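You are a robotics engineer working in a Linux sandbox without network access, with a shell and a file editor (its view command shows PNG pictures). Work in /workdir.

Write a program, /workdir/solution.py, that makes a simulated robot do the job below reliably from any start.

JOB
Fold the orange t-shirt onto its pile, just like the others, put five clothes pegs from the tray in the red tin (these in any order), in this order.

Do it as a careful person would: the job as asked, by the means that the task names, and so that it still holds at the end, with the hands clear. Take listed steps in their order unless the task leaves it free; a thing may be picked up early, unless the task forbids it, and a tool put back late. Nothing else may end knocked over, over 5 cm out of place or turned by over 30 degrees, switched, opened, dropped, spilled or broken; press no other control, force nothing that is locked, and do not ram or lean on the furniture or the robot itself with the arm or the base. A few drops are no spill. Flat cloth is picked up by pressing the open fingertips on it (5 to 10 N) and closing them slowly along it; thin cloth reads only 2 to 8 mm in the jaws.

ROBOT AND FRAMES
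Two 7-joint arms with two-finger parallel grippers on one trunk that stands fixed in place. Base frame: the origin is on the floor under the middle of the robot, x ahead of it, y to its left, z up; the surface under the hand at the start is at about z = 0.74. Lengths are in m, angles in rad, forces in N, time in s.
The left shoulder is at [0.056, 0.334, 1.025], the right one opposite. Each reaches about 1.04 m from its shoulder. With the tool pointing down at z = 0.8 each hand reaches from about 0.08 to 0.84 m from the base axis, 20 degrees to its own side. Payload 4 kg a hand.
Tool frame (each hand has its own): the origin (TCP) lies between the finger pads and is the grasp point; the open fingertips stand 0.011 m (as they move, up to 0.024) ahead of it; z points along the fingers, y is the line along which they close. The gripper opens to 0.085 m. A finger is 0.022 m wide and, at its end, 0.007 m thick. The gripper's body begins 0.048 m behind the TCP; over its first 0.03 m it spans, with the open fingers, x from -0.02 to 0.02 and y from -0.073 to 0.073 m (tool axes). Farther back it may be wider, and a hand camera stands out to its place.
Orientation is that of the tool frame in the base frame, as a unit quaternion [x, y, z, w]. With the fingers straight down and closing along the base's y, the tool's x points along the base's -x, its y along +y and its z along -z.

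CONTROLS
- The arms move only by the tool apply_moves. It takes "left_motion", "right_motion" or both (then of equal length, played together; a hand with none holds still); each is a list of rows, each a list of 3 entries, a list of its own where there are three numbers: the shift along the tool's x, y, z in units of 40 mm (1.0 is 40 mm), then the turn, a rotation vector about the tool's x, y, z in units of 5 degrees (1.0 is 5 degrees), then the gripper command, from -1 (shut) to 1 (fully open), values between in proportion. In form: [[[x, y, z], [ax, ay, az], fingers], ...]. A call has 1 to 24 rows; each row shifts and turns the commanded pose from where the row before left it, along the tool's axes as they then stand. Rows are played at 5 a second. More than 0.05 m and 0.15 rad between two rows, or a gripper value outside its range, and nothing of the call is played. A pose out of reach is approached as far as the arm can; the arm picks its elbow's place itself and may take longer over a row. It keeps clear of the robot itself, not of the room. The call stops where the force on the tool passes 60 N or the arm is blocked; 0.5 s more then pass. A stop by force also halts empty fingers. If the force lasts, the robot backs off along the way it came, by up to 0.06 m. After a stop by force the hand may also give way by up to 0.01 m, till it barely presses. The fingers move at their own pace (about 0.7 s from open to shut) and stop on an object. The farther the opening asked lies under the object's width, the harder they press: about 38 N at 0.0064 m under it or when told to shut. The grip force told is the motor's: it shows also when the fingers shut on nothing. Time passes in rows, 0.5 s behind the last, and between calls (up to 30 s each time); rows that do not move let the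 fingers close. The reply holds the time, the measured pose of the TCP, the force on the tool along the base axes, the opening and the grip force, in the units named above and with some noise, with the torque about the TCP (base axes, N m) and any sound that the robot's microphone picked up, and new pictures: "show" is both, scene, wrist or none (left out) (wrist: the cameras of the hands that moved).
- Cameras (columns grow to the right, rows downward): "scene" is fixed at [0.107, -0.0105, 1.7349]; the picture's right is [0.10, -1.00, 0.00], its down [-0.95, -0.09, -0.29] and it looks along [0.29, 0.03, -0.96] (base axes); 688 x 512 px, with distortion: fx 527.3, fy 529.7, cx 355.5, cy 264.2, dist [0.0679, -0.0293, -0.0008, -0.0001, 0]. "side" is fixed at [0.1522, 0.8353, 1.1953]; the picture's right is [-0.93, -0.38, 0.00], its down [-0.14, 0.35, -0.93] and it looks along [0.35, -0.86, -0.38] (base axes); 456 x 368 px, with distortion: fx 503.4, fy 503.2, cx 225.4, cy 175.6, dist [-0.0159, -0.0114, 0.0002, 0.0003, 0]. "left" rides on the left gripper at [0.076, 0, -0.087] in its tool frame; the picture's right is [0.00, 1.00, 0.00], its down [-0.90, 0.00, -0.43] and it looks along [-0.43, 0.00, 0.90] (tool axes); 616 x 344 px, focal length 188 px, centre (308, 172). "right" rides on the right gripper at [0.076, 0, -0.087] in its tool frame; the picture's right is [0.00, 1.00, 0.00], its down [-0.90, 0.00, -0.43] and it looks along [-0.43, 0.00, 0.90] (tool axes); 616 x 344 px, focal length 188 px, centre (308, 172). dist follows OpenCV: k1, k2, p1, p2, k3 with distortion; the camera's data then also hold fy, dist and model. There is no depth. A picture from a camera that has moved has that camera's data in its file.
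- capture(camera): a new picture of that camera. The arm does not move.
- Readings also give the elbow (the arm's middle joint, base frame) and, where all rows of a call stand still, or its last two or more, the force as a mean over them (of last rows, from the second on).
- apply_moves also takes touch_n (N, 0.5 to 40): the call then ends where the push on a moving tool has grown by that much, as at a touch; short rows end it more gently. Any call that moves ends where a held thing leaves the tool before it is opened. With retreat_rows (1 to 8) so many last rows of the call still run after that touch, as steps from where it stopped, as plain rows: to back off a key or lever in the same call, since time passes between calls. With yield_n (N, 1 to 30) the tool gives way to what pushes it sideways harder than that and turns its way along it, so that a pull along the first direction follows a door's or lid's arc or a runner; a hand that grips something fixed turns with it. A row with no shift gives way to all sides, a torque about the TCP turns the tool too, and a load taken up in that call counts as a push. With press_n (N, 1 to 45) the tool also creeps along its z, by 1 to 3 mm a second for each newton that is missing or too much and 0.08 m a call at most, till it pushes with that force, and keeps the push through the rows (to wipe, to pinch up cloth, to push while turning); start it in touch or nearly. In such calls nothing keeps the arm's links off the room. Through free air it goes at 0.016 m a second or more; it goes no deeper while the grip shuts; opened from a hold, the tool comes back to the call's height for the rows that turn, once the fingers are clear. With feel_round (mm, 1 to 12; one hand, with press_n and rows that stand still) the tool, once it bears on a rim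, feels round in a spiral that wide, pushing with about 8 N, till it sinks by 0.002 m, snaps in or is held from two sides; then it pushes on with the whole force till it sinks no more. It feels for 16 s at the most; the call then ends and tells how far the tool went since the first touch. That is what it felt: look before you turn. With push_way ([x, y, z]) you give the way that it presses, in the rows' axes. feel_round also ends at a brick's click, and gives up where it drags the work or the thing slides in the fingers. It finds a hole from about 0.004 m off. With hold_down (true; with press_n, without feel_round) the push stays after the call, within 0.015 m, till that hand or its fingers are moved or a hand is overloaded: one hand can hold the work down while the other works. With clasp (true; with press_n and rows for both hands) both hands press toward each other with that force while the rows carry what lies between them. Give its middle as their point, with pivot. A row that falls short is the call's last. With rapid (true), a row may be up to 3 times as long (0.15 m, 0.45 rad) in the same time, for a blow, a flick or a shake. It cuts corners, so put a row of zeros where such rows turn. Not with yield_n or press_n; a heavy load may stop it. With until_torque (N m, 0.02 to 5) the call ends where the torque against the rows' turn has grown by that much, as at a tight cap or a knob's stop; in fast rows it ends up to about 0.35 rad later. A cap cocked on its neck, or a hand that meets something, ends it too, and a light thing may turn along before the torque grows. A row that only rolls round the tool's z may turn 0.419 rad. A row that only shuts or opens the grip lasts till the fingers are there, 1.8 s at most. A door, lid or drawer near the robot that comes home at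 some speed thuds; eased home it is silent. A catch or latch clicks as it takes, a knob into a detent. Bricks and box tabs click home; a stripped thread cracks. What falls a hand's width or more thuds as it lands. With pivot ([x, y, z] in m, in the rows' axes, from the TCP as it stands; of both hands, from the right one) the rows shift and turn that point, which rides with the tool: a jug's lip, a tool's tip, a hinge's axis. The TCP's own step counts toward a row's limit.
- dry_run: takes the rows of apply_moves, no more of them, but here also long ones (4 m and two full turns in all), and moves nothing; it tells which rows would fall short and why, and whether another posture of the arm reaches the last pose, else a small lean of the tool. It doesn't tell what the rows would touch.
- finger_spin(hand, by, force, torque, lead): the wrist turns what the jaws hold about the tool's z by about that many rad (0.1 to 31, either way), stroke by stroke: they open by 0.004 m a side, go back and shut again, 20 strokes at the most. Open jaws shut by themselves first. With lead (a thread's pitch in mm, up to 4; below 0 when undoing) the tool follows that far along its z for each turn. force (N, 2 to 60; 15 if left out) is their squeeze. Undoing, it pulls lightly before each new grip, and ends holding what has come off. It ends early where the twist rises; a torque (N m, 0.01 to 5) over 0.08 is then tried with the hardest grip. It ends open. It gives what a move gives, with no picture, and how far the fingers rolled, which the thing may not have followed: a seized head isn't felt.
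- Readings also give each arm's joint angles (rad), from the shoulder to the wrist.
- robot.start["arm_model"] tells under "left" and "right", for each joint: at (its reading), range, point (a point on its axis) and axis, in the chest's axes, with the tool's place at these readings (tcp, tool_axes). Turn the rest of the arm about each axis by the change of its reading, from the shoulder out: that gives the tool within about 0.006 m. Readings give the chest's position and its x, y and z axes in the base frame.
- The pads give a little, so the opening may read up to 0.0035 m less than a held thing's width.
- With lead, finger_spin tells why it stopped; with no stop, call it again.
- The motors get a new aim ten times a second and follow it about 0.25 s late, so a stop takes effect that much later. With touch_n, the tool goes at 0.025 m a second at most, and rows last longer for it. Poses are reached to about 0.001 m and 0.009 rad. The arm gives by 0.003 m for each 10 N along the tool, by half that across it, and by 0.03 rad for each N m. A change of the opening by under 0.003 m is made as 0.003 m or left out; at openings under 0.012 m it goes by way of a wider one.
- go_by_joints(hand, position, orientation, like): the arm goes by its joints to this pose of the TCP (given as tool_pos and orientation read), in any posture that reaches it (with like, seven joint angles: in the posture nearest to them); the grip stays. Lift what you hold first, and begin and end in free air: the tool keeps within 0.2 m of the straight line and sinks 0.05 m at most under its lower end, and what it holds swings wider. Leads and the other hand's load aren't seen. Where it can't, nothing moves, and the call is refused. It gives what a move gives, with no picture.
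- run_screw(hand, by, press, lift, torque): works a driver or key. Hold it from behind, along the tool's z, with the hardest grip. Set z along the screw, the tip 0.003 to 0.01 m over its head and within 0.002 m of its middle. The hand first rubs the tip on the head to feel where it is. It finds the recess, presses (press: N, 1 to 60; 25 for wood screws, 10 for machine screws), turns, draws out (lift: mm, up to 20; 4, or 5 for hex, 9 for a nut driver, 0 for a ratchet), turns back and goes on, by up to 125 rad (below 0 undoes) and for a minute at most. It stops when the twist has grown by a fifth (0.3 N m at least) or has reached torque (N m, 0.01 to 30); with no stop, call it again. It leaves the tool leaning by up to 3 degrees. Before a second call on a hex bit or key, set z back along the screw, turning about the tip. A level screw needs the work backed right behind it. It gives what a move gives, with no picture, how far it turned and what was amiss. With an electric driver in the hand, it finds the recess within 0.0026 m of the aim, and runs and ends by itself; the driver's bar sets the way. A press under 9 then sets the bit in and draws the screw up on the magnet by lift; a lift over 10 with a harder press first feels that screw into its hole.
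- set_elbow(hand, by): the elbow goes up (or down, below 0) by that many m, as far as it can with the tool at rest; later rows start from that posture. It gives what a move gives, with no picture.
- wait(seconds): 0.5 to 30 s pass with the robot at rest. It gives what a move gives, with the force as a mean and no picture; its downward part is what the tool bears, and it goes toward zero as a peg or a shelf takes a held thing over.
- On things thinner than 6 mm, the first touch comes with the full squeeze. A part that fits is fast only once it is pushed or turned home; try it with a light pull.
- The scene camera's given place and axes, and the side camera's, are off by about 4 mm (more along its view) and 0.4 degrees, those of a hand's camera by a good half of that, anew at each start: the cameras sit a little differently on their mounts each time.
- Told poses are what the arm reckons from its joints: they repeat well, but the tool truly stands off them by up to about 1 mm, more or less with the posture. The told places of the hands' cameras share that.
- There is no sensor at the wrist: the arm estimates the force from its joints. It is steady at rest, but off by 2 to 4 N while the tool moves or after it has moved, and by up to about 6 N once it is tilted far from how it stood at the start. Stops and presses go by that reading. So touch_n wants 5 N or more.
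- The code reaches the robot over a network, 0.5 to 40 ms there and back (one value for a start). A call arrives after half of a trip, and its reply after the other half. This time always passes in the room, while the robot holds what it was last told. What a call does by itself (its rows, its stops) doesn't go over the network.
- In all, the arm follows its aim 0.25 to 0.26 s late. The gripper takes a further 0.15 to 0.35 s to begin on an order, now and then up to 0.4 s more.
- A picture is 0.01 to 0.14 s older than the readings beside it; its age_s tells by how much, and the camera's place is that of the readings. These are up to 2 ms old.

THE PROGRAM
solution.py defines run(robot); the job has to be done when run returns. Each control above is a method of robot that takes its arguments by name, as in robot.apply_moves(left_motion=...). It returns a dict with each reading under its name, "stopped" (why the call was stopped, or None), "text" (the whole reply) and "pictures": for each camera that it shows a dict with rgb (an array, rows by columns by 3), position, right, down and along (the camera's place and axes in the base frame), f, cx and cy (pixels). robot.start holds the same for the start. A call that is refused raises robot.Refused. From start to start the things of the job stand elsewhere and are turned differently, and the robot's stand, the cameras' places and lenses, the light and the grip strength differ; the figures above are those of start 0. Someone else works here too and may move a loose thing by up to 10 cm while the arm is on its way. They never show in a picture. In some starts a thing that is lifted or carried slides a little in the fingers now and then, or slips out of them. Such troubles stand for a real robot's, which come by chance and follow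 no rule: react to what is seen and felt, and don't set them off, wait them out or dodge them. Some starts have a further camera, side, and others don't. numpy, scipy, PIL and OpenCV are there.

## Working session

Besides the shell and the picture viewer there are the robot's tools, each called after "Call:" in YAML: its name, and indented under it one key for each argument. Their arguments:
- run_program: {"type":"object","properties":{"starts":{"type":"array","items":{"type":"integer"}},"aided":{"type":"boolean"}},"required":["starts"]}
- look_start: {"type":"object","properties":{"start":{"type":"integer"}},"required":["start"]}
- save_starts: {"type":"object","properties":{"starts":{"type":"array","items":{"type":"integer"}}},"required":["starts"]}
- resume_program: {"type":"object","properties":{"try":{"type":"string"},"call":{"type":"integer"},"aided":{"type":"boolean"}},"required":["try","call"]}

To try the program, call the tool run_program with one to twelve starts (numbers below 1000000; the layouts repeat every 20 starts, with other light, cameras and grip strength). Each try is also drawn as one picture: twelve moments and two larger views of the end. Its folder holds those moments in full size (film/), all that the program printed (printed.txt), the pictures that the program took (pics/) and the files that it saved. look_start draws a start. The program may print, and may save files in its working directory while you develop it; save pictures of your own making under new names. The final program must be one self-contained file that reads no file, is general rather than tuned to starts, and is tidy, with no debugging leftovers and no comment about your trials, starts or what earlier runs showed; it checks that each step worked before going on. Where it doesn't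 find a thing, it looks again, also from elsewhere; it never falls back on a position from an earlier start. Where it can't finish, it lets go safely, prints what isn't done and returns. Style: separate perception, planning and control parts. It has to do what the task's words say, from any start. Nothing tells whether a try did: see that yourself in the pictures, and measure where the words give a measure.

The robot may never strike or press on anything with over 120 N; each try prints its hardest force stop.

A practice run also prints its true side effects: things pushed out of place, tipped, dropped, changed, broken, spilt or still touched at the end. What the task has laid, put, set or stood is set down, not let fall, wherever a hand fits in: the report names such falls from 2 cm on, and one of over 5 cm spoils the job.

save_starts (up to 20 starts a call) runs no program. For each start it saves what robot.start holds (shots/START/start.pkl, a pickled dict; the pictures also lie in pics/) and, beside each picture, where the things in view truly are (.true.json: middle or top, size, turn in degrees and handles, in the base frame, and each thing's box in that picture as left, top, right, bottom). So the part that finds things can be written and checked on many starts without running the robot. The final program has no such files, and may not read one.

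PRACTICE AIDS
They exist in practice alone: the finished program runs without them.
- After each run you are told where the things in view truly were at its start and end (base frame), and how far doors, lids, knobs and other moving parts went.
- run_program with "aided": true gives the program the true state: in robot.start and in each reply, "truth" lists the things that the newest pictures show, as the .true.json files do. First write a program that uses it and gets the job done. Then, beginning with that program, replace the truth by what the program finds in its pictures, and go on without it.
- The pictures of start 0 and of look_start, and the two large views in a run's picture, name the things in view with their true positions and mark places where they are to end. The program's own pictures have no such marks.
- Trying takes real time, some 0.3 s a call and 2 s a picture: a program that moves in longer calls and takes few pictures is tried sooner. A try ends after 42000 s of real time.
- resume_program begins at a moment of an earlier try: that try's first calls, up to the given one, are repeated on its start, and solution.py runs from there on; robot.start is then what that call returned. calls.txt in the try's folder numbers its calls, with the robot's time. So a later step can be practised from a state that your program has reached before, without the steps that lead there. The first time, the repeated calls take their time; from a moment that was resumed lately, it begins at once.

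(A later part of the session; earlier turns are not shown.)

Call:
run_program:
  starts: [0,3,6,10,14,17,18,19]
  aided: true

```text
start 0: the program ran to its end; ended at 18 s after 8 calls; force stops 0; side effects: none; picture: runs/005_start0/film.png
truly, at the start (base frame, m): orange t-shirt middle [0.6, -0.2, 0.742], its own corners (two of the hem, then the upper outer ends) [[0.233, -0.449, 0.742], [0.233, 0.049, 0.742], [0.782, 0.162, 0.741], [0.783, -0.562, 0.741]], the middle of its top edge [0.913, -0.2, 0.742], 100% lying open; clothes peg middle [0.431, 0.167, 0.752], turned -70.0 degrees; peg tin top [0.295, 0.132, 0.744], turned -82.0 degrees; clothes peg middle [0.545, 0.201, 0.752], turned -68.0 degrees; clothes peg middle [0.584, 0.213, 0.752], turned -76.0 degrees; clothes peg middle [0.469, 0.178, 0.752], turned -77.0 degrees; clothes peg middle [0.507, 0.19, 0.752], turned -71.0 degrees; tray middle [0.507, 0.19, 0.748], turned -73.0 degrees; red tin middle [0.295, 0.132, 0.762], turned -82.0 degrees
truly, at the end (base frame, m): orange t-shirt middle [0.6, -0.2, 0.742], its own corners (two of the hem, then the upper outer ends) [[0.233, -0.449, 0.742], [0.233, 0.049, 0.742], [0.782, 0.162, 0.741], [0.783, -0.562, 0.741]], the middle of its top edge [0.913, -0.2, 0.742], 100% lying open; clothes peg middle [0.431, 0.167, 0.752], turned -70.0 degrees; peg tin top [0.295, 0.132, 0.744], turned -82.0 degrees; clothes peg middle [0.545, 0.201, 0.752], turned -68.0 degrees; clothes peg middle [0.584, 0.213, 0.752], turned -76.0 degrees; clothes peg middle [0.469, 0.178, 0.752], turned -77.0 degrees; clothes peg middle [0.507, 0.19, 0.752], turned -71.0 degrees; tray middle [0.507, 0.19, 0.748], turned -73.0 degrees; folded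 orange t-shirt middle [0.473, -0.662, 0.769], turned -87.0 degrees; folded orange t-shirt middle [0.467, -0.668, 0.75], turned -89.0 degrees; red tin middle [0.295, 0.132, 0.762], turned -82.0 degrees
.079, 1.389, -0.101, 1.354, 0.347]
joints t=16.1 real=37 stop=None | l p=[0.5005, 0.2001, 1.1503] F=[0.0, 1.7, 1.7] w=0.0852 g=0 | r p=[0.4994, -0.4502, 1.15] F=[-0.1, -0.7, -1.2] w=0.0852 g=0
[ 0.28  0.17 -0.08  1.38  0.11  1.35 -0.37] [0.265, 0.168, -0.099, 1.374, 0.113, 1.356, -0.374]
   truth {'name': 'orange t-shirt', 'centre': [0.6, -0.2, 0.742], 'corners': [[0.773, -0.572, 0.742], [0.773, 0.172, 0.742], [0.233, 0.049, 0.742], [0.233, -0.449, 0.742]], 'top_z': 0.747, 'own_corners': [[0.233, -0.449, 0.742], [0.233, 0.049, 0.742], [0.782, 0.162, 0.741], [0.783, -0.562, 0.741]], 'lies_open': 1.0, 'neck': [0.913, -0.2, 0.742]}
   truth {'name': 'folded orange t-shirt', 'centre': [0.473, -0.662, 0.769], 'size': [0.286, 0.372, 0.02], 'yaw': -87.0, 'tilt': 0, 'foot_top_z': [0.76, 0.779]}
 t=17.9 real=46 stop=None | l p=[0.5501, 0.1994, 0.9799] F=[-0.1, 1.4, 1.5] w=0.0852 g=0 | r p=[0.4503, -0.6205, 1.0502] F=[1.0, -0.4, 0.3] w=0.0852 g=0
   truth {'name': 'orange t-shirt', 'centre': [0.6, -0.2, 0.742], 'corners': [[0.773, -0.572, 0.742], [0.773, 0.172, 0.742], [0.233, 0.049, 0.742], [0.233, -0.449, 0.742]], 'top_z': 0.747, 'own_corners': [[0.233, -0.449, 0.742], [0.233, 0.049, 0.742], [0.782, 0.162, 0.741], [0.783, -0.562, 0.741]], 'lies_open': 1.0, 'neck': [0.913, -0.2, 0.742]}
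   truth {'name': 'folded orange t-shirt', 'centre': [0.473, -0.662, 0.769], 'size': [0.286, 0.372, 0.02], 'yaw': -87.0, 'tilt': 0, 'foot_top_z': [0.76, 0.779]}
   truth {'name': 'folded orange t-shirt', 'centre': [0.467, -0.668, 0.75], 'size': [0.286, 0.372, 0.02], 'yaw': -89.0, 'tilt': 0, 'foot_top_z': [0.74, 0.76]}
t: 17.9
left_tool_pos: [0.5501, 0.1994, 0.9799]
left_orientation: [0.996, 0.001, 0.087, -0.001]
left_ft_force: [-0.1, 1.4, 1.5]
left_torque: [-0.06, 0.0, -0.1]
left_width: 0.0852
left_gripper_force: 0.1
left_joint angles: [0.232, 0.412, -0.082, 1.573, 0.103, 0.993, -0.356]
left_elbow: [0.2251, 0.2971, 1.41]
right_tool_pos: [0.4503, -0.6205, 1.0502]
right_orientation: [0.999, 0.003, 0.045, 0.0]
right_ft_force: [1.0, -0.4, 0.3]
right_torque: [-0.04, 0.25, -0.04]
right_width: 0.0852
right_gripper_force: 0.1
right_joint angles: [-0.553, 0.377, 0.188, 1.381, -0.134, 1.323, 0.763]
right_elbow: [0.19, -0.4172, 1.4162]
left joints allow a turn about the tool's z of: [4.189, -3.665]
right joints allow a turn about the tool's z of: [4.538, -3.316]
chest position: [0.0, 0.0003, 1.0248]
chest axes: [[1.0, 0.0, 0.0], [0.0, 1.0, -0.0001], [0.0, 0.0001, 1.0]]
wall 1798624747.4914265

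start 3: the program ran to its end; ended at 18 s after 8 calls; force stops 0; side effects: none; picture: runs/005_start3/film.png
truly, at the start (base frame, m): orange t-shirt middle [0.65, -0.25, 0.742], its own corners (two of the hem, then the upper outer ends) [[0.283, -0.499, 0.742], [0.283, -0.001, 0.742], [0.832, 0.112, 0.741], [0.833, -0.612, 0.741]], the middle of its top edge [0.963, -0.25, 0.742], 100% lying open; clothes peg middle [0.601, 0.12, 0.752], turned -93.0 degrees; peg tin top [0.347, 0.129, 0.744], turned -86.0 degrees; clothes peg middle [0.562, 0.125, 0.752], turned -96.0 degrees; clothes peg middle [0.522, 0.131, 0.752], turned -102.0 degrees; clothes peg middle [0.483, 0.136, 0.752], turned -95.0 degrees; clothes peg middle [0.641, 0.115, 0.752], turned -101.0 degrees; tray middle [0.562, 0.125, 0.748], turned -98.0 degrees; red tin middle [0.347, 0.129, 0.762], turned -86.0 degrees
truly, at the end (base frame, m): orange t-shirt middle [0.65, -0.25, 0.742], its own corners (two of the hem, then the upper outer ends) [[0.283, -0.499, 0.742], [0.283, -0.001, 0.742], [0.832, 0.112, 0.741], [0.833, -0.612, 0.741]], the middle of its top edge [0.963, -0.25, 0.742], 100% lying open; clothes peg middle [0.601, 0.12, 0.752], turned -93.0 degrees; peg tin top [0.347, 0.129, 0.744], turned -86.0 degrees; clothes peg middle [0.562, 0.125, 0.752], turned -96.0 degrees; clothes peg middle [0.522, 0.131, 0.752], turned -102.0 degrees; clothes peg middle [0.483, 0.136, 0.752], turned -95.0 degrees; clothes peg middle [0.641, 0.115, 0.752], turned -101.0 degrees; tray middle [0.562, 0.125, 0.748], turned -98.0 degrees; red tin middle [0.347, 0.129, 0.762], turned -86.0 degrees; folded orange t-shirt middle [0.536, -0.751, 0.769], turned -85.0 degrees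; folded orange t-shirt middle [0.531, -0.758, 0.75], turned -88.0 degrees
51, 0.2008, 0.9826] F=[0.0, -0.4, -0.4] w=0.0853 g=0 | r p=[0.5, -0.45, 1.1498] F=[-0.1, 0.4, -0.1] w=0.0853 g=0
[-0.26  0.15  0.07  1.39 -0.1   1.35  0.35] [-0.276, 0.157, 0.059, 1.388, -0.096, 1.354, 0.34]
joints t=15.7 real=34 stop=None | l p=[0.5002, 0.1996, 1.1499] F=[0.1, 0.4, -0.5] w=0.0853 g=0 | r p=[0.5, -0.4499, 1.1497] F=[0.3, 0.6, 0.1] w=0.0853 g=0
[ 0.28  0.17 -0.08  1.38  0.11  1.35 -0.37] [0.223, 0.171, -0.152, 1.37, 0.124, 1.36, -0.38]
   truth {'name': 'orange t-shirt', 'centre': [0.65, -0.25, 0.742], 'corners': [[0.823, -0.622, 0.742], [0.823, 0.122, 0.742], [0.283, -0.001, 0.742], [0.283, -0.499, 0.742]], 'top_z': 0.747, 'own_corners': [[0.283, -0.499, 0.742], [0.283, -0.001, 0.742], [0.832, 0.112, 0.741], [0.833, -0.612, 0.741]], 'lies_open': 1.0, 'neck': [0.963, -0.25, 0.742]}
 t=18.2 real=43 stop=None | l p=[0.5495, 0.2, 0.98] F=[0.0, 0.0, 0.2] w=0.0853 g=0 | r p=[0.4504, -0.6194, 1.0508] F=[0.9, -0.3, 0.3] w=0.0853 g=0
   truth {'name': 'orange t-shirt', 'centre': [0.65, -0.25, 0.742], 'corners': [[0.823, -0.622, 0.742], [0.823, 0.122, 0.742], [0.283, -0.001, 0.742], [0.283, -0.499, 0.742]], 'top_z': 0.747, 'own_corners': [[0.283, -0.499, 0.742], [0.283, -0.001, 0.742], [0.832, 0.112, 0.741], [0.833, -0.612, 0.741]], 'lies_open': 1.0, 'neck': [0.963, -0.25, 0.742]}
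   truth {'name': 'folded orange t-shirt', 'centre': [0.536, -0.751, 0.769], 'size': [0.286, 0.372, 0.02], 'yaw': -85.0, 'tilt': 0, 'foot_top_z': [0.76, 0.779]}
   truth {'name': 'folded orange t-shirt', 'centre': [0.531, -0.758, 0.75], 'size': [0.286, 0.372, 0.02], 'yaw': -88.0, 'tilt': 0, 'foot_top_z': [0.74, 0.76]}
t: 18.2
left_tool_pos: [0.5495, 0.2, 0.98]
left_orientation: [0.996, 0.0, 0.088, 0.001]
left_ft_force: [0.0, 0.0, 0.2]
left_torque: [-0.11, 0.02, 0.06]
left_width: 0.0853
left_gripper_force: 0.1
left_joint angles: [0.236, 0.408, -0.073, 1.576, 0.094, 0.99, -0.344]
left_elbow: [0.2239, 0.2959, 1.4111]
right_tool_pos: [0.4504, -0.6194, 1.0508]
right_orientation: [0.999, 0.003, 0.046, -0.001]
right_ft_force: [0.9, -0.3, 0.3]
right_torque: [-0.04, 0.16, 0.0]
right_width: 0.0853
right_gripper_force: 0.2
right_joint angles: [-0.564, 0.375, 0.173, 1.382, -0.129, 1.323, 0.756]
right_elbow: [0.1882, -0.4169, 1.4162]
left joints allow a turn about the tool's z of: [4.189, -3.665]
right joints allow a turn about the tool's z of: [4.538, -3.316]
chest position: [-0.0001, 0.0, 1.0248]
chest axes: [[1.0, 0.0, 0.0], [0.0, 1.0, 0.0], [0.0, 0.0, 1.0]]
wall 1798624744.4032729

start 6: the program ran to its end; ended at 16 s after 8 calls; force stops 0; side effects: none; picture: runs/005_start6/film.png
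truly, at the start (base frame, m): orange t-shirt middle [0.7, -0.1, 0.742], its own corners (two of the hem, then the upper outer ends) [[0.333, -0.349, 0.742], [0.333, 0.149, 0.742], [0.882, 0.262, 0.741], [0.883, -0.462, 0.741]], the middle of its top edge [1.013, -0.1, 0.742], 100% lying open; clothes peg middle [0.556, 0.224, 0.752], turned -97.0 degrees; peg tin top [0.387, 0.238, 0.744], turned -99.0 degrees; clothes peg middle [0.596, 0.221, 0.752], turned -91.0 degrees; clothes peg middle [0.516, 0.226, 0.752], turned -90.0 degrees; clothes peg middle [0.676, 0.217, 0.752], turned -96.0 degrees; clothes peg middle [0.636, 0.219, 0.752], turned -88.0 degrees; red tin middle [0.387, 0.238, 0.762], turned -99.0 degrees; tray middle [0.596, 0.221, 0.748], turned -93.0 degrees
truly, at the end (base frame, m): orange t-shirt middle [0.7, -0.1, 0.742], its own corners (two of the hem, then the upper outer ends) [[0.333, -0.349, 0.742], [0.333, 0.149, 0.742], [0.882, 0.262, 0.741], [0.883, -0.462, 0.741]], the middle of its top edge [1.013, -0.1, 0.742], 100% lying open; clothes peg middle [0.556, 0.224, 0.752], turned -97.0 degrees; peg tin top [0.387, 0.238, 0.744], turned -99.0 degrees; clothes peg middle [0.596, 0.221, 0.752], turned -91.0 degrees; clothes peg middle [0.516, 0.226, 0.752], turned -90.0 degrees; clothes peg middle [0.676, 0.217, 0.752], turned -96.0 degrees; clothes peg middle [0.636, 0.219, 0.752], turned -88.0 degrees; tray middle [0.596, 0.221, 0.748], turned -93.0 degrees; red tin middle [0.387, 0.238, 0.762], turned -99.0 degrees; folded orange t-shirt middle [0.561, -0.604, 0.769], turned -75.0 degrees; folded orange t-shirt middle [0.558, -0.611, 0.75], turned -78.0 degrees
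F=[1.2, 0.1, 1.7] w=0.0853 g=0
[ 0.28  0.17 -0.08  1.38  0.11  1.35 -0.37] [0.319, 0.166, -0.031, 1.377, 0.096, 1.356, -0.356]
   truth {'name': 'orange t-shirt', 'centre': [0.7, -0.1, 0.742], 'corners': [[0.873, -0.472, 0.742], [0.873, 0.272, 0.742], [0.333, 0.149, 0.742], [0.333, -0.349, 0.742]], 'top_z': 0.747, 'own_corners': [[0.333, -0.349, 0.742], [0.333, 0.149, 0.742], [0.882, 0.262, 0.741], [0.883, -0.462, 0.741]], 'lies_open': 1.0, 'neck': [1.013, -0.1, 0.742]}
   truth {'name': 'folded orange t-shirt', 'centre': [0.561, -0.604, 0.769], 'size': [0.286, 0.372, 0.02], 'yaw': -75.0, 'tilt': 0, 'foot_top_z': [0.76, 0.779]}
   truth {'name': 'folded orange t-shirt', 'centre': [0.558, -0.611, 0.75], 'size': [0.286, 0.372, 0.02], 'yaw': -78.0, 'tilt': 0, 'foot_top_z': [0.74, 0.76]}
 t=16.2 real=37 stop=None | l p=[0.5506, 0.1999, 0.9804] F=[-0.2, 0.2, -1.5] w=0.0853 g=0 | r p=[0.4503, -0.6185, 1.0503] F=[0.3, -1.6, 0.0] w=0.0853 g=0
   truth {'name': 'orange t-shirt', 'centre': [0.7, -0.1, 0.742], 'corners': [[0.873, -0.472, 0.742], [0.873, 0.272, 0.742], [0.333, 0.149, 0.742], [0.333, -0.349, 0.742]], 'top_z': 0.747, 'own_corners': [[0.333, -0.349, 0.742], [0.333, 0.149, 0.742], [0.882, 0.262, 0.741], [0.883, -0.462, 0.741]], 'lies_open': 1.0, 'neck': [1.013, -0.1, 0.742]}
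   truth {'name': 'folded orange t-shirt', 'centre': [0.561, -0.604, 0.769], 'size': [0.286, 0.372, 0.02], 'yaw': -75.0, 'tilt': 0, 'foot_top_z': [0.76, 0.779]}
   truth {'name': 'folded orange t-shirt', 'centre': [0.558, -0.611, 0.75], 'size': [0.286, 0.372, 0.02], 'yaw': -78.0, 'tilt': 0, 'foot_top_z': [0.74, 0.76]}
t: 16.2
left_tool_pos: [0.5506, 0.1999, 0.9804]
left_orientation: [0.996, 0.001, 0.09, 0.001]
left_ft_force: [-0.2, 0.2, -1.5]
left_torque: [0.15, -0.01, -0.13]
left_width: 0.0853
left_gripper_force: 0.1
left_joint angles: [0.241, 0.408, -0.066, 1.576, 0.094, 0.988, -0.346]
left_elbow: [0.2229, 0.295, 1.4109]
right_tool_pos: [0.4503, -0.6185, 1.0503]
right_orientation: [0.999, -0.002, 0.045, -0.001]
right_ft_force: [0.3, -1.6, 0.0]
right_torque: [0.32, 0.06, 0.18]
right_width: 0.0853
right_gripper_force: 0.1
right_joint angles: [-0.539, 0.375, 0.204, 1.386, -0.141, 1.325, 0.754]
right_elbow: [0.1901, -0.4152, 1.416]
left joints allow a turn about the tool's z of: [4.189, -3.665]
right joints allow a turn about the tool's z of: [4.538, -3.316]
chest position: [0.0001, -0.0002, 1.0248]
chest axes: [[1.0, 0.0, 0.0], [0.0, 1.0, 0.0], [0.0, 0.0, 1.0]]
wall 1798624738.3866382

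start 10: the program ran to its end; ended at 17 s after 8 calls; force stops 0; side effects: none; picture: runs/005_start10/film.png
truly, at the start (base frame, m): orange t-shirt middle [0.6, -0.15, 0.742], its own corners (two of the hem, then the upper outer ends) [[0.233, -0.399, 0.742], [0.233, 0.099, 0.742], [0.782, 0.212, 0.741], [0.783, -0.512, 0.741]], the middle of its top edge [0.913, -0.15, 0.742], 100% lying open; clothes peg middle [0.443, 0.232, 0.752], turned -91.0 degrees; peg tin top [0.306, 0.19, 0.744], turned -97.0 degrees; clothes peg middle [0.562, 0.223, 0.752], turned -89.0 degrees; clothes peg middle [0.602, 0.22, 0.752], turned -97.0 degrees; clothes peg middle [0.483, 0.229, 0.752], turned -98.0 degrees; clothes peg middle [0.523, 0.226, 0.752], turned -92.0 degrees; tray middle [0.523, 0.226, 0.748], turned -94.0 degrees; red tin middle [0.306, 0.19, 0.762], turned -97.0 degrees
truly, at the end (base frame, m): orange t-shirt middle [0.6, -0.15, 0.742], its own corners (two of the hem, then the upper outer ends) [[0.233, -0.399, 0.742], [0.233, 0.099, 0.742], [0.782, 0.212, 0.741], [0.783, -0.512, 0.741]], the middle of its top edge [0.913, -0.15, 0.742], 100% lying open; clothes peg middle [0.443, 0.232, 0.752], turned -91.0 degrees; peg tin top [0.306, 0.19, 0.744], turned -97.0 degrees; clothes peg middle [0.562, 0.223, 0.752], turned -89.0 degrees; clothes peg middle [0.602, 0.22, 0.752], turned -97.0 degrees; clothes peg middle [0.483, 0.229, 0.752], turned -98.0 degrees; clothes peg middle [0.523, 0.226, 0.752], turned -92.0 degrees; tray middle [0.523, 0.226, 0.748], turned -94.0 degrees; folded orange t-shirt middle [0.413, -0.602, 0.769], turned -89.0 degrees; folded orange t-shirt middle [0.407, -0.608, 0.75], turned -92.0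 degrees; red tin middle [0.306, 0.19, 0.762], turned -97.0 degrees
103, 1.388, -0.105, 1.356, 0.351]
joints t=15.4 real=34 stop=None | l p=[0.5005, 0.1998, 1.1497] F=[-1.1, -0.1, -0.4] w=0.0852 g=0 | r p=[0.4998, -0.4498, 1.1498] F=[-1.8, 1.6, 0.3] w=0.0852 g=0
[ 0.28  0.17 -0.08  1.38  0.11  1.35 -0.37] [0.333, 0.166, -0.017, 1.377, 0.099, 1.354, -0.358]
   truth {'name': 'orange t-shirt', 'centre': [0.6, -0.15, 0.742], 'corners': [[0.773, -0.522, 0.742], [0.773, 0.222, 0.742], [0.233, 0.099, 0.742], [0.233, -0.399, 0.742]], 'top_z': 0.747, 'own_corners': [[0.233, -0.399, 0.742], [0.233, 0.099, 0.742], [0.782, 0.212, 0.741], [0.783, -0.512, 0.741]], 'lies_open': 1.0, 'neck': [0.913, -0.15, 0.742]}
   truth {'name': 'folded orange t-shirt', 'centre': [0.413, -0.602, 0.769], 'size': [0.286, 0.372, 0.02], 'yaw': -89.0, 'tilt': 0, 'foot_top_z': [0.76, 0.779]}
 t=17.5 real=43 stop=None | l p=[0.5494, 0.1996, 0.9805] F=[0.7, 0.8, -1.6] w=0.0852 g=0 | r p=[0.4502, -0.6204, 1.05] F=[-0.8, 2.0, 0.0] w=0.0852 g=0
   truth {'name': 'orange t-shirt', 'centre': [0.6, -0.15, 0.742], 'corners': [[0.773, -0.522, 0.742], [0.773, 0.222, 0.742], [0.233, 0.099, 0.742], [0.233, -0.399, 0.742]], 'top_z': 0.747, 'own_corners': [[0.233, -0.399, 0.742], [0.233, 0.099, 0.742], [0.782, 0.212, 0.741], [0.783, -0.512, 0.741]], 'lies_open': 1.0, 'neck': [0.913, -0.15, 0.742]}
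   truth {'name': 'folded orange t-shirt', 'centre': [0.413, -0.602, 0.769], 'size': [0.286, 0.372, 0.02], 'yaw': -89.0, 'tilt': 0, 'foot_top_z': [0.76, 0.779]}
   truth {'name': 'folded orange t-shirt', 'centre': [0.407, -0.608, 0.75], 'size': [0.286, 0.372, 0.02], 'yaw': -92.0, 'tilt': 0, 'foot_top_z': [0.74, 0.76]}
t: 17.5
left_tool_pos: [0.5494, 0.1996, 0.9805]
left_orientation: [0.996, 0.001, 0.086, 0.002]
left_ft_force: [0.7, 0.8, -1.6]
left_torque: [-0.17, 0.03, 0.09]
left_width: 0.0852
left_gripper_force: 0.0
left_joint angles: [0.234, 0.41, -0.075, 1.573, 0.091, 0.995, -0.344]
left_elbow: [0.2239, 0.297, 1.411]
right_tool_pos: [0.4502, -0.6204, 1.05]
right_orientation: [0.999, 0.002, 0.045, -0.002]
right_ft_force: [-0.8, 2.0, 0.0]
right_torque: [-0.39, 0.0, -0.18]
right_width: 0.0852
right_gripper_force: 0.0
right_joint angles: [-0.538, 0.379, 0.215, 1.381, -0.147, 1.326, 0.77]
right_elbow: [0.1922, -0.415, 1.415]
left joints allow a turn about the tool's z of: [4.189, -3.665]
right joints allow a turn about the tool's z of: [4.538, -3.316]
chest position: [-0.0001, -0.0001, 1.0248]
chest axes: [[1.0, 0.0, 0.0], [0.0, 1.0, 0.0], [0.0, 0.0, 1.0]]
wall 1798624742.9741259

start 14: the program ran to its end; ended at 19 s after 8 calls; force stops 0; side effects: none; picture: runs/005_start14/film.png
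truly, at the start (base frame, m): orange t-shirt middle [0.7, -0.2, 0.742], its own corners (two of the hem, then the upper outer ends) [[0.333, -0.449, 0.742], [0.333, 0.049, 0.742], [0.882, 0.162, 0.741], [0.883, -0.562, 0.741]], the middle of its top edge [1.013, -0.2, 0.742], 100% lying open; clothes peg middle [0.648, 0.16, 0.752], turned -87.0 degrees; peg tin top [0.399, 0.134, 0.744], turned -91.0 degrees; clothes peg middle [0.569, 0.163, 0.752], turned -96.0 degrees; clothes peg middle [0.688, 0.158, 0.752], turned -95.0 degrees; clothes peg middle [0.529, 0.165, 0.752], turned -89.0 degrees; clothes peg middle [0.609, 0.161, 0.752], turned -90.0 degrees; red tin middle [0.399, 0.134, 0.762], turned -91.0 degrees; tray middle [0.609, 0.161, 0.748], turned -92.0 degrees
truly, at the end (base frame, m): orange t-shirt middle [0.7, -0.2, 0.742], its own corners (two of the hem, then the upper outer ends) [[0.333, -0.449, 0.742], [0.333, 0.049, 0.742], [0.882, 0.162, 0.741], [0.883, -0.562, 0.741]], the middle of its top edge [1.013, -0.2, 0.742], 100% lying open; clothes peg middle [0.648, 0.16, 0.752], turned -87.0 degrees; peg tin top [0.399, 0.134, 0.744], turned -91.0 degrees; clothes peg middle [0.569, 0.163, 0.752], turned -96.0 degrees; clothes peg middle [0.688, 0.158, 0.752], turned -95.0 degrees; clothes peg middle [0.529, 0.165, 0.752], turned -89.0 degrees; clothes peg middle [0.609, 0.161, 0.752], turned -90.0 degrees; tray middle [0.609, 0.161, 0.748], turned -92.0 degrees; red tin middle [0.399, 0.134, 0.762], turned -91.0 degrees; folded orange t-shirt middle [0.548, -0.688, 0.769], turned -80.0 degrees; folded orange t-shirt middle [0.544, -0.695, 0.75], turned -83.0 degrees
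159] F=[-1.0, 2.2, -0.9] w=0.0853 g=0 | r p=[0.5, -0.4499, 1.1502] F=[1.4, -0.2, 1.8] w=0.0853 g=0
[-0.26  0.15  0.07  1.39 -0.1   1.35  0.35] [-0.297, 0.155, 0.035, 1.389, -0.093, 1.351, 0.342]
joints t=16.6 real=37 stop=None | l p=[0.5001, 0.1994, 1.15] F=[1.0, 1.8, 0.8] w=0.0853 g=0 | r p=[0.4999, -0.4498, 1.1501] F=[1.2, -1.0, 1.8] w=0.0853 g=0
[ 0.28  0.17 -0.08  1.38  0.11  1.35 -0.37] [0.278, 0.168, -0.084, 1.375, 0.108, 1.356, -0.367]
   truth {'name': 'orange t-shirt', 'centre': [0.7, -0.2, 0.742], 'corners': [[0.873, -0.572, 0.742], [0.873, 0.172, 0.742], [0.333, 0.049, 0.742], [0.333, -0.449, 0.742]], 'top_z': 0.747, 'own_corners': [[0.333, -0.449, 0.742], [0.333, 0.049, 0.742], [0.882, 0.162, 0.741], [0.883, -0.562, 0.741]], 'lies_open': 1.0, 'neck': [1.013, -0.2, 0.742]}
 t=19.1 real=49 stop=None | l p=[0.5497, 0.2005, 0.9799] F=[-0.8, 3.0, -1.0] w=0.0853 g=0 | r p=[0.4499, -0.6195, 1.0498] F=[1.0, 0.4, 0.6] w=0.0853 g=0
   truth {'name': 'orange t-shirt', 'centre': [0.7, -0.2, 0.742], 'corners': [[0.873, -0.572, 0.742], [0.873, 0.172, 0.742], [0.333, 0.049, 0.742], [0.333, -0.449, 0.742]], 'top_z': 0.747, 'own_corners': [[0.333, -0.449, 0.742], [0.333, 0.049, 0.742], [0.882, 0.162, 0.741], [0.883, -0.562, 0.741]], 'lies_open': 1.0, 'neck': [1.013, -0.2, 0.742]}
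   truth {'name': 'folded orange t-shirt', 'centre': [0.548, -0.688, 0.769], 'size': [0.286, 0.372, 0.02], 'yaw': -80.0, 'tilt': 0, 'foot_top_z': [0.76, 0.779]}
   truth {'name': 'folded orange t-shirt', 'centre': [0.544, -0.695, 0.75], 'size': [0.286, 0.372, 0.02], 'yaw': -83.0, 'tilt': 0, 'foot_top_z': [0.74, 0.76]}
t: 19.1
left_tool_pos: [0.5497, 0.2005, 0.9799]
left_orientation: [0.996, -0.001, 0.086, -0.001]
left_ft_force: [-0.8, 3.0, -1.0]
left_torque: [-0.51, -0.01, -0.16]
left_width: 0.0853
left_gripper_force: 0.1
left_joint angles: [0.241, 0.412, -0.066, 1.571, 0.093, 0.997, -0.342]
left_elbow: [0.2249, 0.2951, 1.4108]
right_tool_pos: [0.4499, -0.6195, 1.0498]
right_orientation: [0.999, -0.003, 0.044, -0.003]
right_ft_force: [1.0, 0.4, 0.6]
right_torque: [0.01, 0.13, 0.03]
right_width: 0.0853
right_gripper_force: 0.0
right_joint angles: [-0.578, 0.379, 0.154, 1.381, -0.12, 1.326, 0.738]
right_elbow: [0.1881, -0.42, 1.415]
left joints allow a turn about the tool's z of: [4.189, -3.665]
right joints allow a turn about the tool's z of: [4.538, -3.316]
chest position: [-0.0001, -0.0003, 1.0248]
chest axes: [[1.0, 0.0, 0.0], [0.0, 1.0, 0.0], [0.0, 0.0, 1.0]]
wall 1798624750.655198

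start 17: the program ran to its end; ended at 18 s after 8 calls; force stops 0; side effects: none; picture: runs/005_start17/film.png
truly, at the start (base frame, m): orange t-shirt middle [0.6, -0.25, 0.742], its own corners (two of the hem, then the upper outer ends) [[0.233, -0.499, 0.742], [0.233, -0.001, 0.742], [0.782, 0.112, 0.741], [0.783, -0.612, 0.741]], the middle of its top edge [0.913, -0.25, 0.742], 100% lying open; clothes peg middle [0.541, 0.12, 0.752], turned -100.0 degrees; peg tin top [0.292, 0.107, 0.744], turned -81.0 degrees; clothes peg middle [0.58, 0.11, 0.752], turned -108.0 degrees; clothes peg middle [0.425, 0.151, 0.752], turned -102.0 degrees; clothes peg middle [0.464, 0.141, 0.752], turned -109.0 degrees; clothes peg middle [0.503, 0.13, 0.752], turned -103.0 degrees; tray middle [0.503, 0.13, 0.748], turned -105.0 degrees; red tin middle [0.292, 0.107, 0.762], turned -81.0 degrees
truly, at the end (base frame, m): orange t-shirt middle [0.6, -0.25, 0.742], its own corners (two of the hem, then the upper outer ends) [[0.233, -0.499, 0.742], [0.233, -0.001, 0.742], [0.782, 0.112, 0.741], [0.783, -0.612, 0.741]], the middle of its top edge [0.913, -0.25, 0.742], 100% lying open; clothes peg middle [0.541, 0.12, 0.752], turned -100.0 degrees; peg tin top [0.292, 0.107, 0.744], turned -81.0 degrees; clothes peg middle [0.58, 0.11, 0.752], turned -108.0 degrees; clothes peg middle [0.425, 0.151, 0.752], turned -102.0 degrees; clothes peg middle [0.464, 0.141, 0.752], turned -109.0 degrees; clothes peg middle [0.503, 0.13, 0.752], turned -103.0 degrees; tray middle [0.503, 0.13, 0.748], turned -105.0 degrees; folded orange t-shirt middle [0.503, -0.753, 0.769], turned -83.0 degrees; folded orange t-shirt middle [0.498, -0.76, 0.75], turned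 -85.0 degrees; red tin middle [0.292, 0.107, 0.762], turned -81.0 degrees
0.6, -0.1] w=0.0852 g=0 | r p=[0.4996, -0.4497, 1.1501] F=[-0.8, -0.9, 0.1] w=0.0852 g=0
[-0.26  0.15  0.07  1.39 -0.1   1.35  0.35] [-0.29, 0.152, 0.042, 1.395, -0.093, 1.347, 0.34]
joints t=16.0 real=40 stop=None | l p=[0.5003, 0.1998, 1.1497] F=[-0.8, -0.3, -1.8] w=0.0852 g=0 | r p=[0.4999, -0.4498, 1.1499] F=[-2.3, -0.7, -0.1] w=0.0852 g=0
[ 0.28  0.17 -0.08  1.38  0.11  1.35 -0.37] [0.251, 0.169, -0.113, 1.375, 0.112, 1.354, -0.372]
   truth {'name': 'orange t-shirt', 'centre': [0.6, -0.25, 0.742], 'corners': [[0.773, -0.622, 0.742], [0.773, 0.122, 0.742], [0.233, -0.001, 0.742], [0.233, -0.499, 0.742]], 'top_z': 0.747, 'own_corners': [[0.233, -0.499, 0.742], [0.233, -0.001, 0.742], [0.782, 0.112, 0.741], [0.783, -0.612, 0.741]], 'lies_open': 1.0, 'neck': [0.913, -0.25, 0.742]}
 t=17.9 real=49 stop=None | l p=[0.5493, 0.2006, 0.9801] F=[0.5, -0.7, -1.8] w=0.0852 g=0 | r p=[0.4495, -0.6203, 1.0493] F=[-1.2, -1.1, 0.6] w=0.0852 g=0
   truth {'name': 'orange t-shirt', 'centre': [0.6, -0.25, 0.742], 'corners': [[0.773, -0.622, 0.742], [0.773, 0.122, 0.742], [0.233, -0.001, 0.742], [0.233, -0.499, 0.742]], 'top_z': 0.747, 'own_corners': [[0.233, -0.499, 0.742], [0.233, -0.001, 0.742], [0.782, 0.112, 0.741], [0.783, -0.612, 0.741]], 'lies_open': 1.0, 'neck': [0.913, -0.25, 0.742]}
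   truth {'name': 'folded orange t-shirt', 'centre': [0.503, -0.753, 0.769], 'size': [0.286, 0.372, 0.02], 'yaw': -83.0, 'tilt': 0, 'foot_top_z': [0.76, 0.779]}
   truth {'name': 'folded orange t-shirt', 'centre': [0.498, -0.76, 0.75], 'size': [0.286, 0.372, 0.02], 'yaw': -85.0, 'tilt': 0, 'foot_top_z': [0.74, 0.76]}
t: 17.9
left_tool_pos: [0.5493, 0.2006, 0.9801]
left_orientation: [0.996, 0.0, 0.086, 0.0]
left_ft_force: [0.5, -0.7, -1.8]
left_torque: [0.11, -0.04, 0.12]
left_width: 0.0852
left_gripper_force: 0.0
left_joint angles: [0.218, 0.412, -0.096, 1.573, 0.106, 0.997, -0.354]
left_elbow: [0.225, 0.2989, 1.4111]
right_tool_pos: [0.4495, -0.6203, 1.0493]
right_orientation: [0.999, 0.0, 0.045, -0.002]
right_ft_force: [-1.2, -1.1, 0.6]
right_torque: [0.33, -0.18, 0.13]
right_width: 0.0852
right_gripper_force: 0.0
right_joint angles: [-0.576, 0.377, 0.159, 1.382, -0.126, 1.321, 0.749]
right_elbow: [0.1881, -0.42, 1.416]
left joints allow a turn about the tool's z of: [4.189, -3.665]
right joints allow a turn about the tool's z of: [4.538, -3.316]
chest position: [-0.0002, 0.0, 1.0249]
chest axes: [[1.0, -0.0001, 0.0], [0.0001, 1.0, 0.0], [0.0, 0.0, 1.0]]
wall 1798624794.2379844

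start 18: the program ran to its end; ended at 18 s after 8 calls; force stops 0; side effects: none; picture: runs/005_start18/film.png
truly, at the start (base frame, m): orange t-shirt middle [0.7, -0.15, 0.742], its own corners (two of the hem, then the upper outer ends) [[0.333, -0.399, 0.742], [0.333, 0.099, 0.742], [0.882, 0.212, 0.741], [0.883, -0.512, 0.741]], the middle of its top edge [1.013, -0.15, 0.742], 100% lying open; clothes peg middle [0.705, 0.257, 0.752], turned -85.0 degrees; peg tin top [0.424, 0.183, 0.744], turned -92.0 degrees; clothes peg middle [0.625, 0.257, 0.752], turned -94.0 degrees; clothes peg middle [0.665, 0.257, 0.752], turned -88.0 degrees; clothes peg middle [0.745, 0.257, 0.752], turned -93.0 degrees; clothes peg middle [0.585, 0.257, 0.752], turned -87.0 degrees; red tin middle [0.424, 0.183, 0.762], turned -92.0 degrees; tray middle [0.665, 0.257, 0.748], turned -90.0 degrees
truly, at the end (base frame, m): orange t-shirt middle [0.7, -0.15, 0.742], its own corners (two of the hem, then the upper outer ends) [[0.333, -0.399, 0.742], [0.333, 0.099, 0.742], [0.882, 0.212, 0.741], [0.883, -0.512, 0.741]], the middle of its top edge [1.013, -0.15, 0.742], 100% lying open; clothes peg middle [0.705, 0.257, 0.752], turned -85.0 degrees; peg tin top [0.424, 0.183, 0.744], turned -92.0 degrees; clothes peg middle [0.625, 0.257, 0.752], turned -94.0 degrees; clothes peg middle [0.665, 0.257, 0.752], turned -88.0 degrees; clothes peg middle [0.745, 0.257, 0.752], turned -93.0 degrees; clothes peg middle [0.585, 0.257, 0.752], turned -87.0 degrees; red tin middle [0.424, 0.183, 0.762], turned -92.0 degrees; tray middle [0.665, 0.257, 0.748], turned -90.0 degrees; folded orange t-shirt middle [0.507, -0.592, 0.769], turned -89.0 degrees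; folded orange t-shirt middle [0.502, -0.598, 0.75], turned -92.0 degrees
2, -0.8, -0.5] w=0.0851 g=0
[ 0.28  0.17 -0.08  1.38  0.11  1.35 -0.37] [0.258, 0.168, -0.11, 1.374, 0.117, 1.358, -0.372]
   truth {'name': 'orange t-shirt', 'centre': [0.7, -0.15, 0.742], 'corners': [[0.873, -0.522, 0.742], [0.873, 0.222, 0.742], [0.333, 0.099, 0.742], [0.333, -0.399, 0.742]], 'top_z': 0.747, 'own_corners': [[0.333, -0.399, 0.742], [0.333, 0.099, 0.742], [0.882, 0.212, 0.741], [0.883, -0.512, 0.741]], 'lies_open': 1.0, 'neck': [1.013, -0.15, 0.742]}
   truth {'name': 'folded orange t-shirt', 'centre': [0.507, -0.592, 0.769], 'size': [0.286, 0.372, 0.02], 'yaw': -89.0, 'tilt': 0, 'foot_top_z': [0.76, 0.779]}
   truth {'name': 'folded orange t-shirt', 'centre': [0.502, -0.598, 0.75], 'size': [0.286, 0.372, 0.02], 'yaw': -92.0, 'tilt': 0, 'foot_top_z': [0.74, 0.76]}
 t=17.5 real=42 stop=None | l p=[0.55, 0.1993, 0.9793] F=[-1.0, 1.7, 0.6] w=0.0851 g=0 | r p=[0.4495, -0.6206, 1.0495] F=[-0.5, -2.1, 0.4] w=0.0851 g=0
   truth {'name': 'orange t-shirt', 'centre': [0.7, -0.15, 0.742], 'corners': [[0.873, -0.522, 0.742], [0.873, 0.222, 0.742], [0.333, 0.099, 0.742], [0.333, -0.399, 0.742]], 'top_z': 0.747, 'own_corners': [[0.333, -0.399, 0.742], [0.333, 0.099, 0.742], [0.882, 0.212, 0.741], [0.883, -0.512, 0.741]], 'lies_open': 1.0, 'neck': [1.013, -0.15, 0.742]}
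   truth {'name': 'folded orange t-shirt', 'centre': [0.507, -0.592, 0.769], 'size': [0.286, 0.372, 0.02], 'yaw': -89.0, 'tilt': 0, 'foot_top_z': [0.76, 0.779]}
   truth {'name': 'folded orange t-shirt', 'centre': [0.502, -0.598, 0.75], 'size': [0.286, 0.372, 0.02], 'yaw': -92.0, 'tilt': 0, 'foot_top_z': [0.74, 0.76]}
t: 17.5
left_tool_pos: [0.55, 0.1993, 0.9793]
left_orientation: [0.996, 0.001, 0.085, 0.0]
left_ft_force: [-1.0, 1.7, 0.6]
left_torque: [-0.35, -0.17, -0.04]
left_width: 0.0851
left_gripper_force: 0.0
left_joint angles: [0.223, 0.415, -0.093, 1.569, 0.105, 0.997, -0.356]
left_elbow: [0.226, 0.2981, 1.41]
right_tool_pos: [0.4495, -0.6206, 1.0495]
right_orientation: [0.999, 0.003, 0.043, -0.001]
right_ft_force: [-0.5, -2.1, 0.4]
right_torque: [0.43, -0.16, 0.05]
right_width: 0.0851
right_gripper_force: 0.0
right_joint angles: [-0.531, 0.379, 0.223, 1.382, -0.147, 1.326, 0.773]
right_elbow: [0.1932, -0.4141, 1.4148]
left joints allow a turn about the tool's z of: [4.189, -3.665]
right joints allow a turn about the tool's z of: [4.538, -3.316]
chest position: [-0.0002, -0.0, 1.0248]
chest axes: [[1.0, 0.0, 0.0001], [0.0, 1.0, 0.0], [-0.0001, 0.0, 1.0]]
wall 1798624743.4206204

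start 19: the program ran to its end; ended at 17 s after 8 calls; force stops 0; side effects: none; picture: runs/005_start19/film.png
truly, at the start (base frame, m): orange t-shirt middle [0.7, -0.2, 0.742], its own corners (two of the hem, then the upper outer ends) [[0.333, -0.449, 0.742], [0.333, 0.049, 0.742], [0.882, 0.162, 0.741], [0.882, -0.562, 0.741]], the middle of its top edge [1.013, -0.2, 0.742], 100% lying open; clothes peg middle [0.589, 0.192, 0.752], turned -102.0 degrees; peg tin top [0.426, 0.162, 0.744], turned -92.0 degrees; clothes peg middle [0.668, 0.181, 0.752], turned -93.0 degrees; clothes peg middle [0.629, 0.187, 0.752], turned -96.0 degrees; clothes peg middle [0.55, 0.198, 0.752], turned -95.0 degrees; clothes peg middle [0.708, 0.175, 0.752], turned -101.0 degrees; red tin middle [0.426, 0.162, 0.762], turned -92.0 degrees; tray middle [0.629, 0.187, 0.748], turned -98.0 degrees
truly, at the end (base frame, m): orange t-shirt middle [0.7, -0.2, 0.742], its own corners (two of the hem, then the upper outer ends) [[0.333, -0.449, 0.742], [0.333, 0.049, 0.742], [0.882, 0.162, 0.741], [0.882, -0.562, 0.741]], the middle of its top edge [1.013, -0.2, 0.742], 100% lying open; clothes peg middle [0.589, 0.192, 0.752], turned -102.0 degrees; peg tin top [0.426, 0.162, 0.744], turned -92.0 degrees; clothes peg middle [0.668, 0.181, 0.752], turned -93.0 degrees; clothes peg middle [0.629, 0.187, 0.752], turned -96.0 degrees; clothes peg middle [0.55, 0.198, 0.752], turned -95.0 degrees; clothes peg middle [0.708, 0.175, 0.752], turned -101.0 degrees; tray middle [0.629, 0.187, 0.748], turned -98.0 degrees; red tin middle [0.426, 0.162, 0.762], turned -92.0 degrees; folded orange t-shirt middle [0.52, -0.666, 0.769], turned -91.0 degrees; folded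 orange t-shirt middle [0.514, -0.671, 0.75], turned -94.0 degrees
0.11, 1.356, 0.358]
joints t=15.1 real=39 stop=None | l p=[0.4998, 0.2004, 1.15] F=[-0.6, 0.0, 1.2] w=0.0850 g=0 | r p=[0.5001, -0.4499, 1.1501] F=[0.4, 0.9, -1.0] w=0.0850 g=0
[ 0.28  0.17 -0.08  1.38  0.11  1.35 -0.37] [0.288, 0.162, -0.07, 1.381, 0.106, 1.351, -0.367]
   truth {'name': 'orange t-shirt', 'centre': [0.7, -0.2, 0.742], 'corners': [[0.873, -0.572, 0.742], [0.873, 0.171, 0.742], [0.333, 0.049, 0.742], [0.333, -0.449, 0.742]], 'top_z': 0.747, 'own_corners': [[0.333, -0.449, 0.742], [0.333, 0.049, 0.742], [0.882, 0.162, 0.741], [0.882, -0.562, 0.741]], 'lies_open': 1.0, 'neck': [1.013, -0.2, 0.742]}
   truth {'name': 'folded orange t-shirt', 'centre': [0.52, -0.666, 0.769], 'size': [0.286, 0.372, 0.02], 'yaw': -91.0, 'tilt': 0, 'foot_top_z': [0.76, 0.779]}
 t=16.9 real=46 stop=None | l p=[0.5495, 0.1998, 0.9797] F=[-1.7, 0.0, 2.1] w=0.0850 g=0 | r p=[0.4496, -0.6203, 1.0496] F=[-1.0, 1.5, -0.1] w=0.0850 g=0
   truth {'name': 'orange t-shirt', 'centre': [0.7, -0.2, 0.742], 'corners': [[0.873, -0.572, 0.742], [0.873, 0.171, 0.742], [0.333, 0.049, 0.742], [0.333, -0.449, 0.742]], 'top_z': 0.747, 'own_corners': [[0.333, -0.449, 0.742], [0.333, 0.049, 0.742], [0.882, 0.162, 0.741], [0.882, -0.562, 0.741]], 'lies_open': 1.0, 'neck': [1.013, -0.2, 0.742]}
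   truth {'name': 'folded orange t-shirt', 'centre': [0.52, -0.666, 0.769], 'size': [0.286, 0.372, 0.02], 'yaw': -91.0, 'tilt': 0, 'foot_top_z': [0.76, 0.779]}
   truth {'name': 'folded orange t-shirt', 'centre': [0.514, -0.671, 0.75], 'size': [0.286, 0.372, 0.02], 'yaw': -94.0, 'tilt': 0, 'foot_top_z': [0.74, 0.76]}
t: 16.9
left_tool_pos: [0.5495, 0.1998, 0.9797]
left_orientation: [0.996, 0.001, 0.086, -0.001]
left_ft_force: [-1.7, 0.0, 2.1]
left_torque: [0.17, 0.01, -0.09]
left_width: 0.085
left_gripper_force: 0.1
left_joint angles: [0.251, 0.412, -0.056, 1.573, 0.091, 0.995, -0.346]
left_elbow: [0.224, 0.2931, 1.4109]
right_tool_pos: [0.4496, -0.6203, 1.0496]
right_orientation: [0.999, 0.001, 0.049, -0.002]
right_ft_force: [-1.0, 1.5, -0.1]
right_torque: [-0.31, -0.39, -0.25]
right_width: 0.085
right_gripper_force: 0.1
right_joint angles: [-0.553, 0.374, 0.197, 1.389, -0.145, 1.316, 0.768]
right_elbow: [0.1891, -0.4159, 1.4161]
left joints allow a turn about the tool's z of: [4.189, -3.665]
right joints allow a turn about the tool's z of: [4.538, -3.316]
chest position: [0.0001, -0.0001, 1.0248]
chest axes: [[1.0, 0.0, 0.0001], [0.0, 1.0, -0.0001], [-0.0001, 0.0001, 1.0]]
wall 1798624780.7374575
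```

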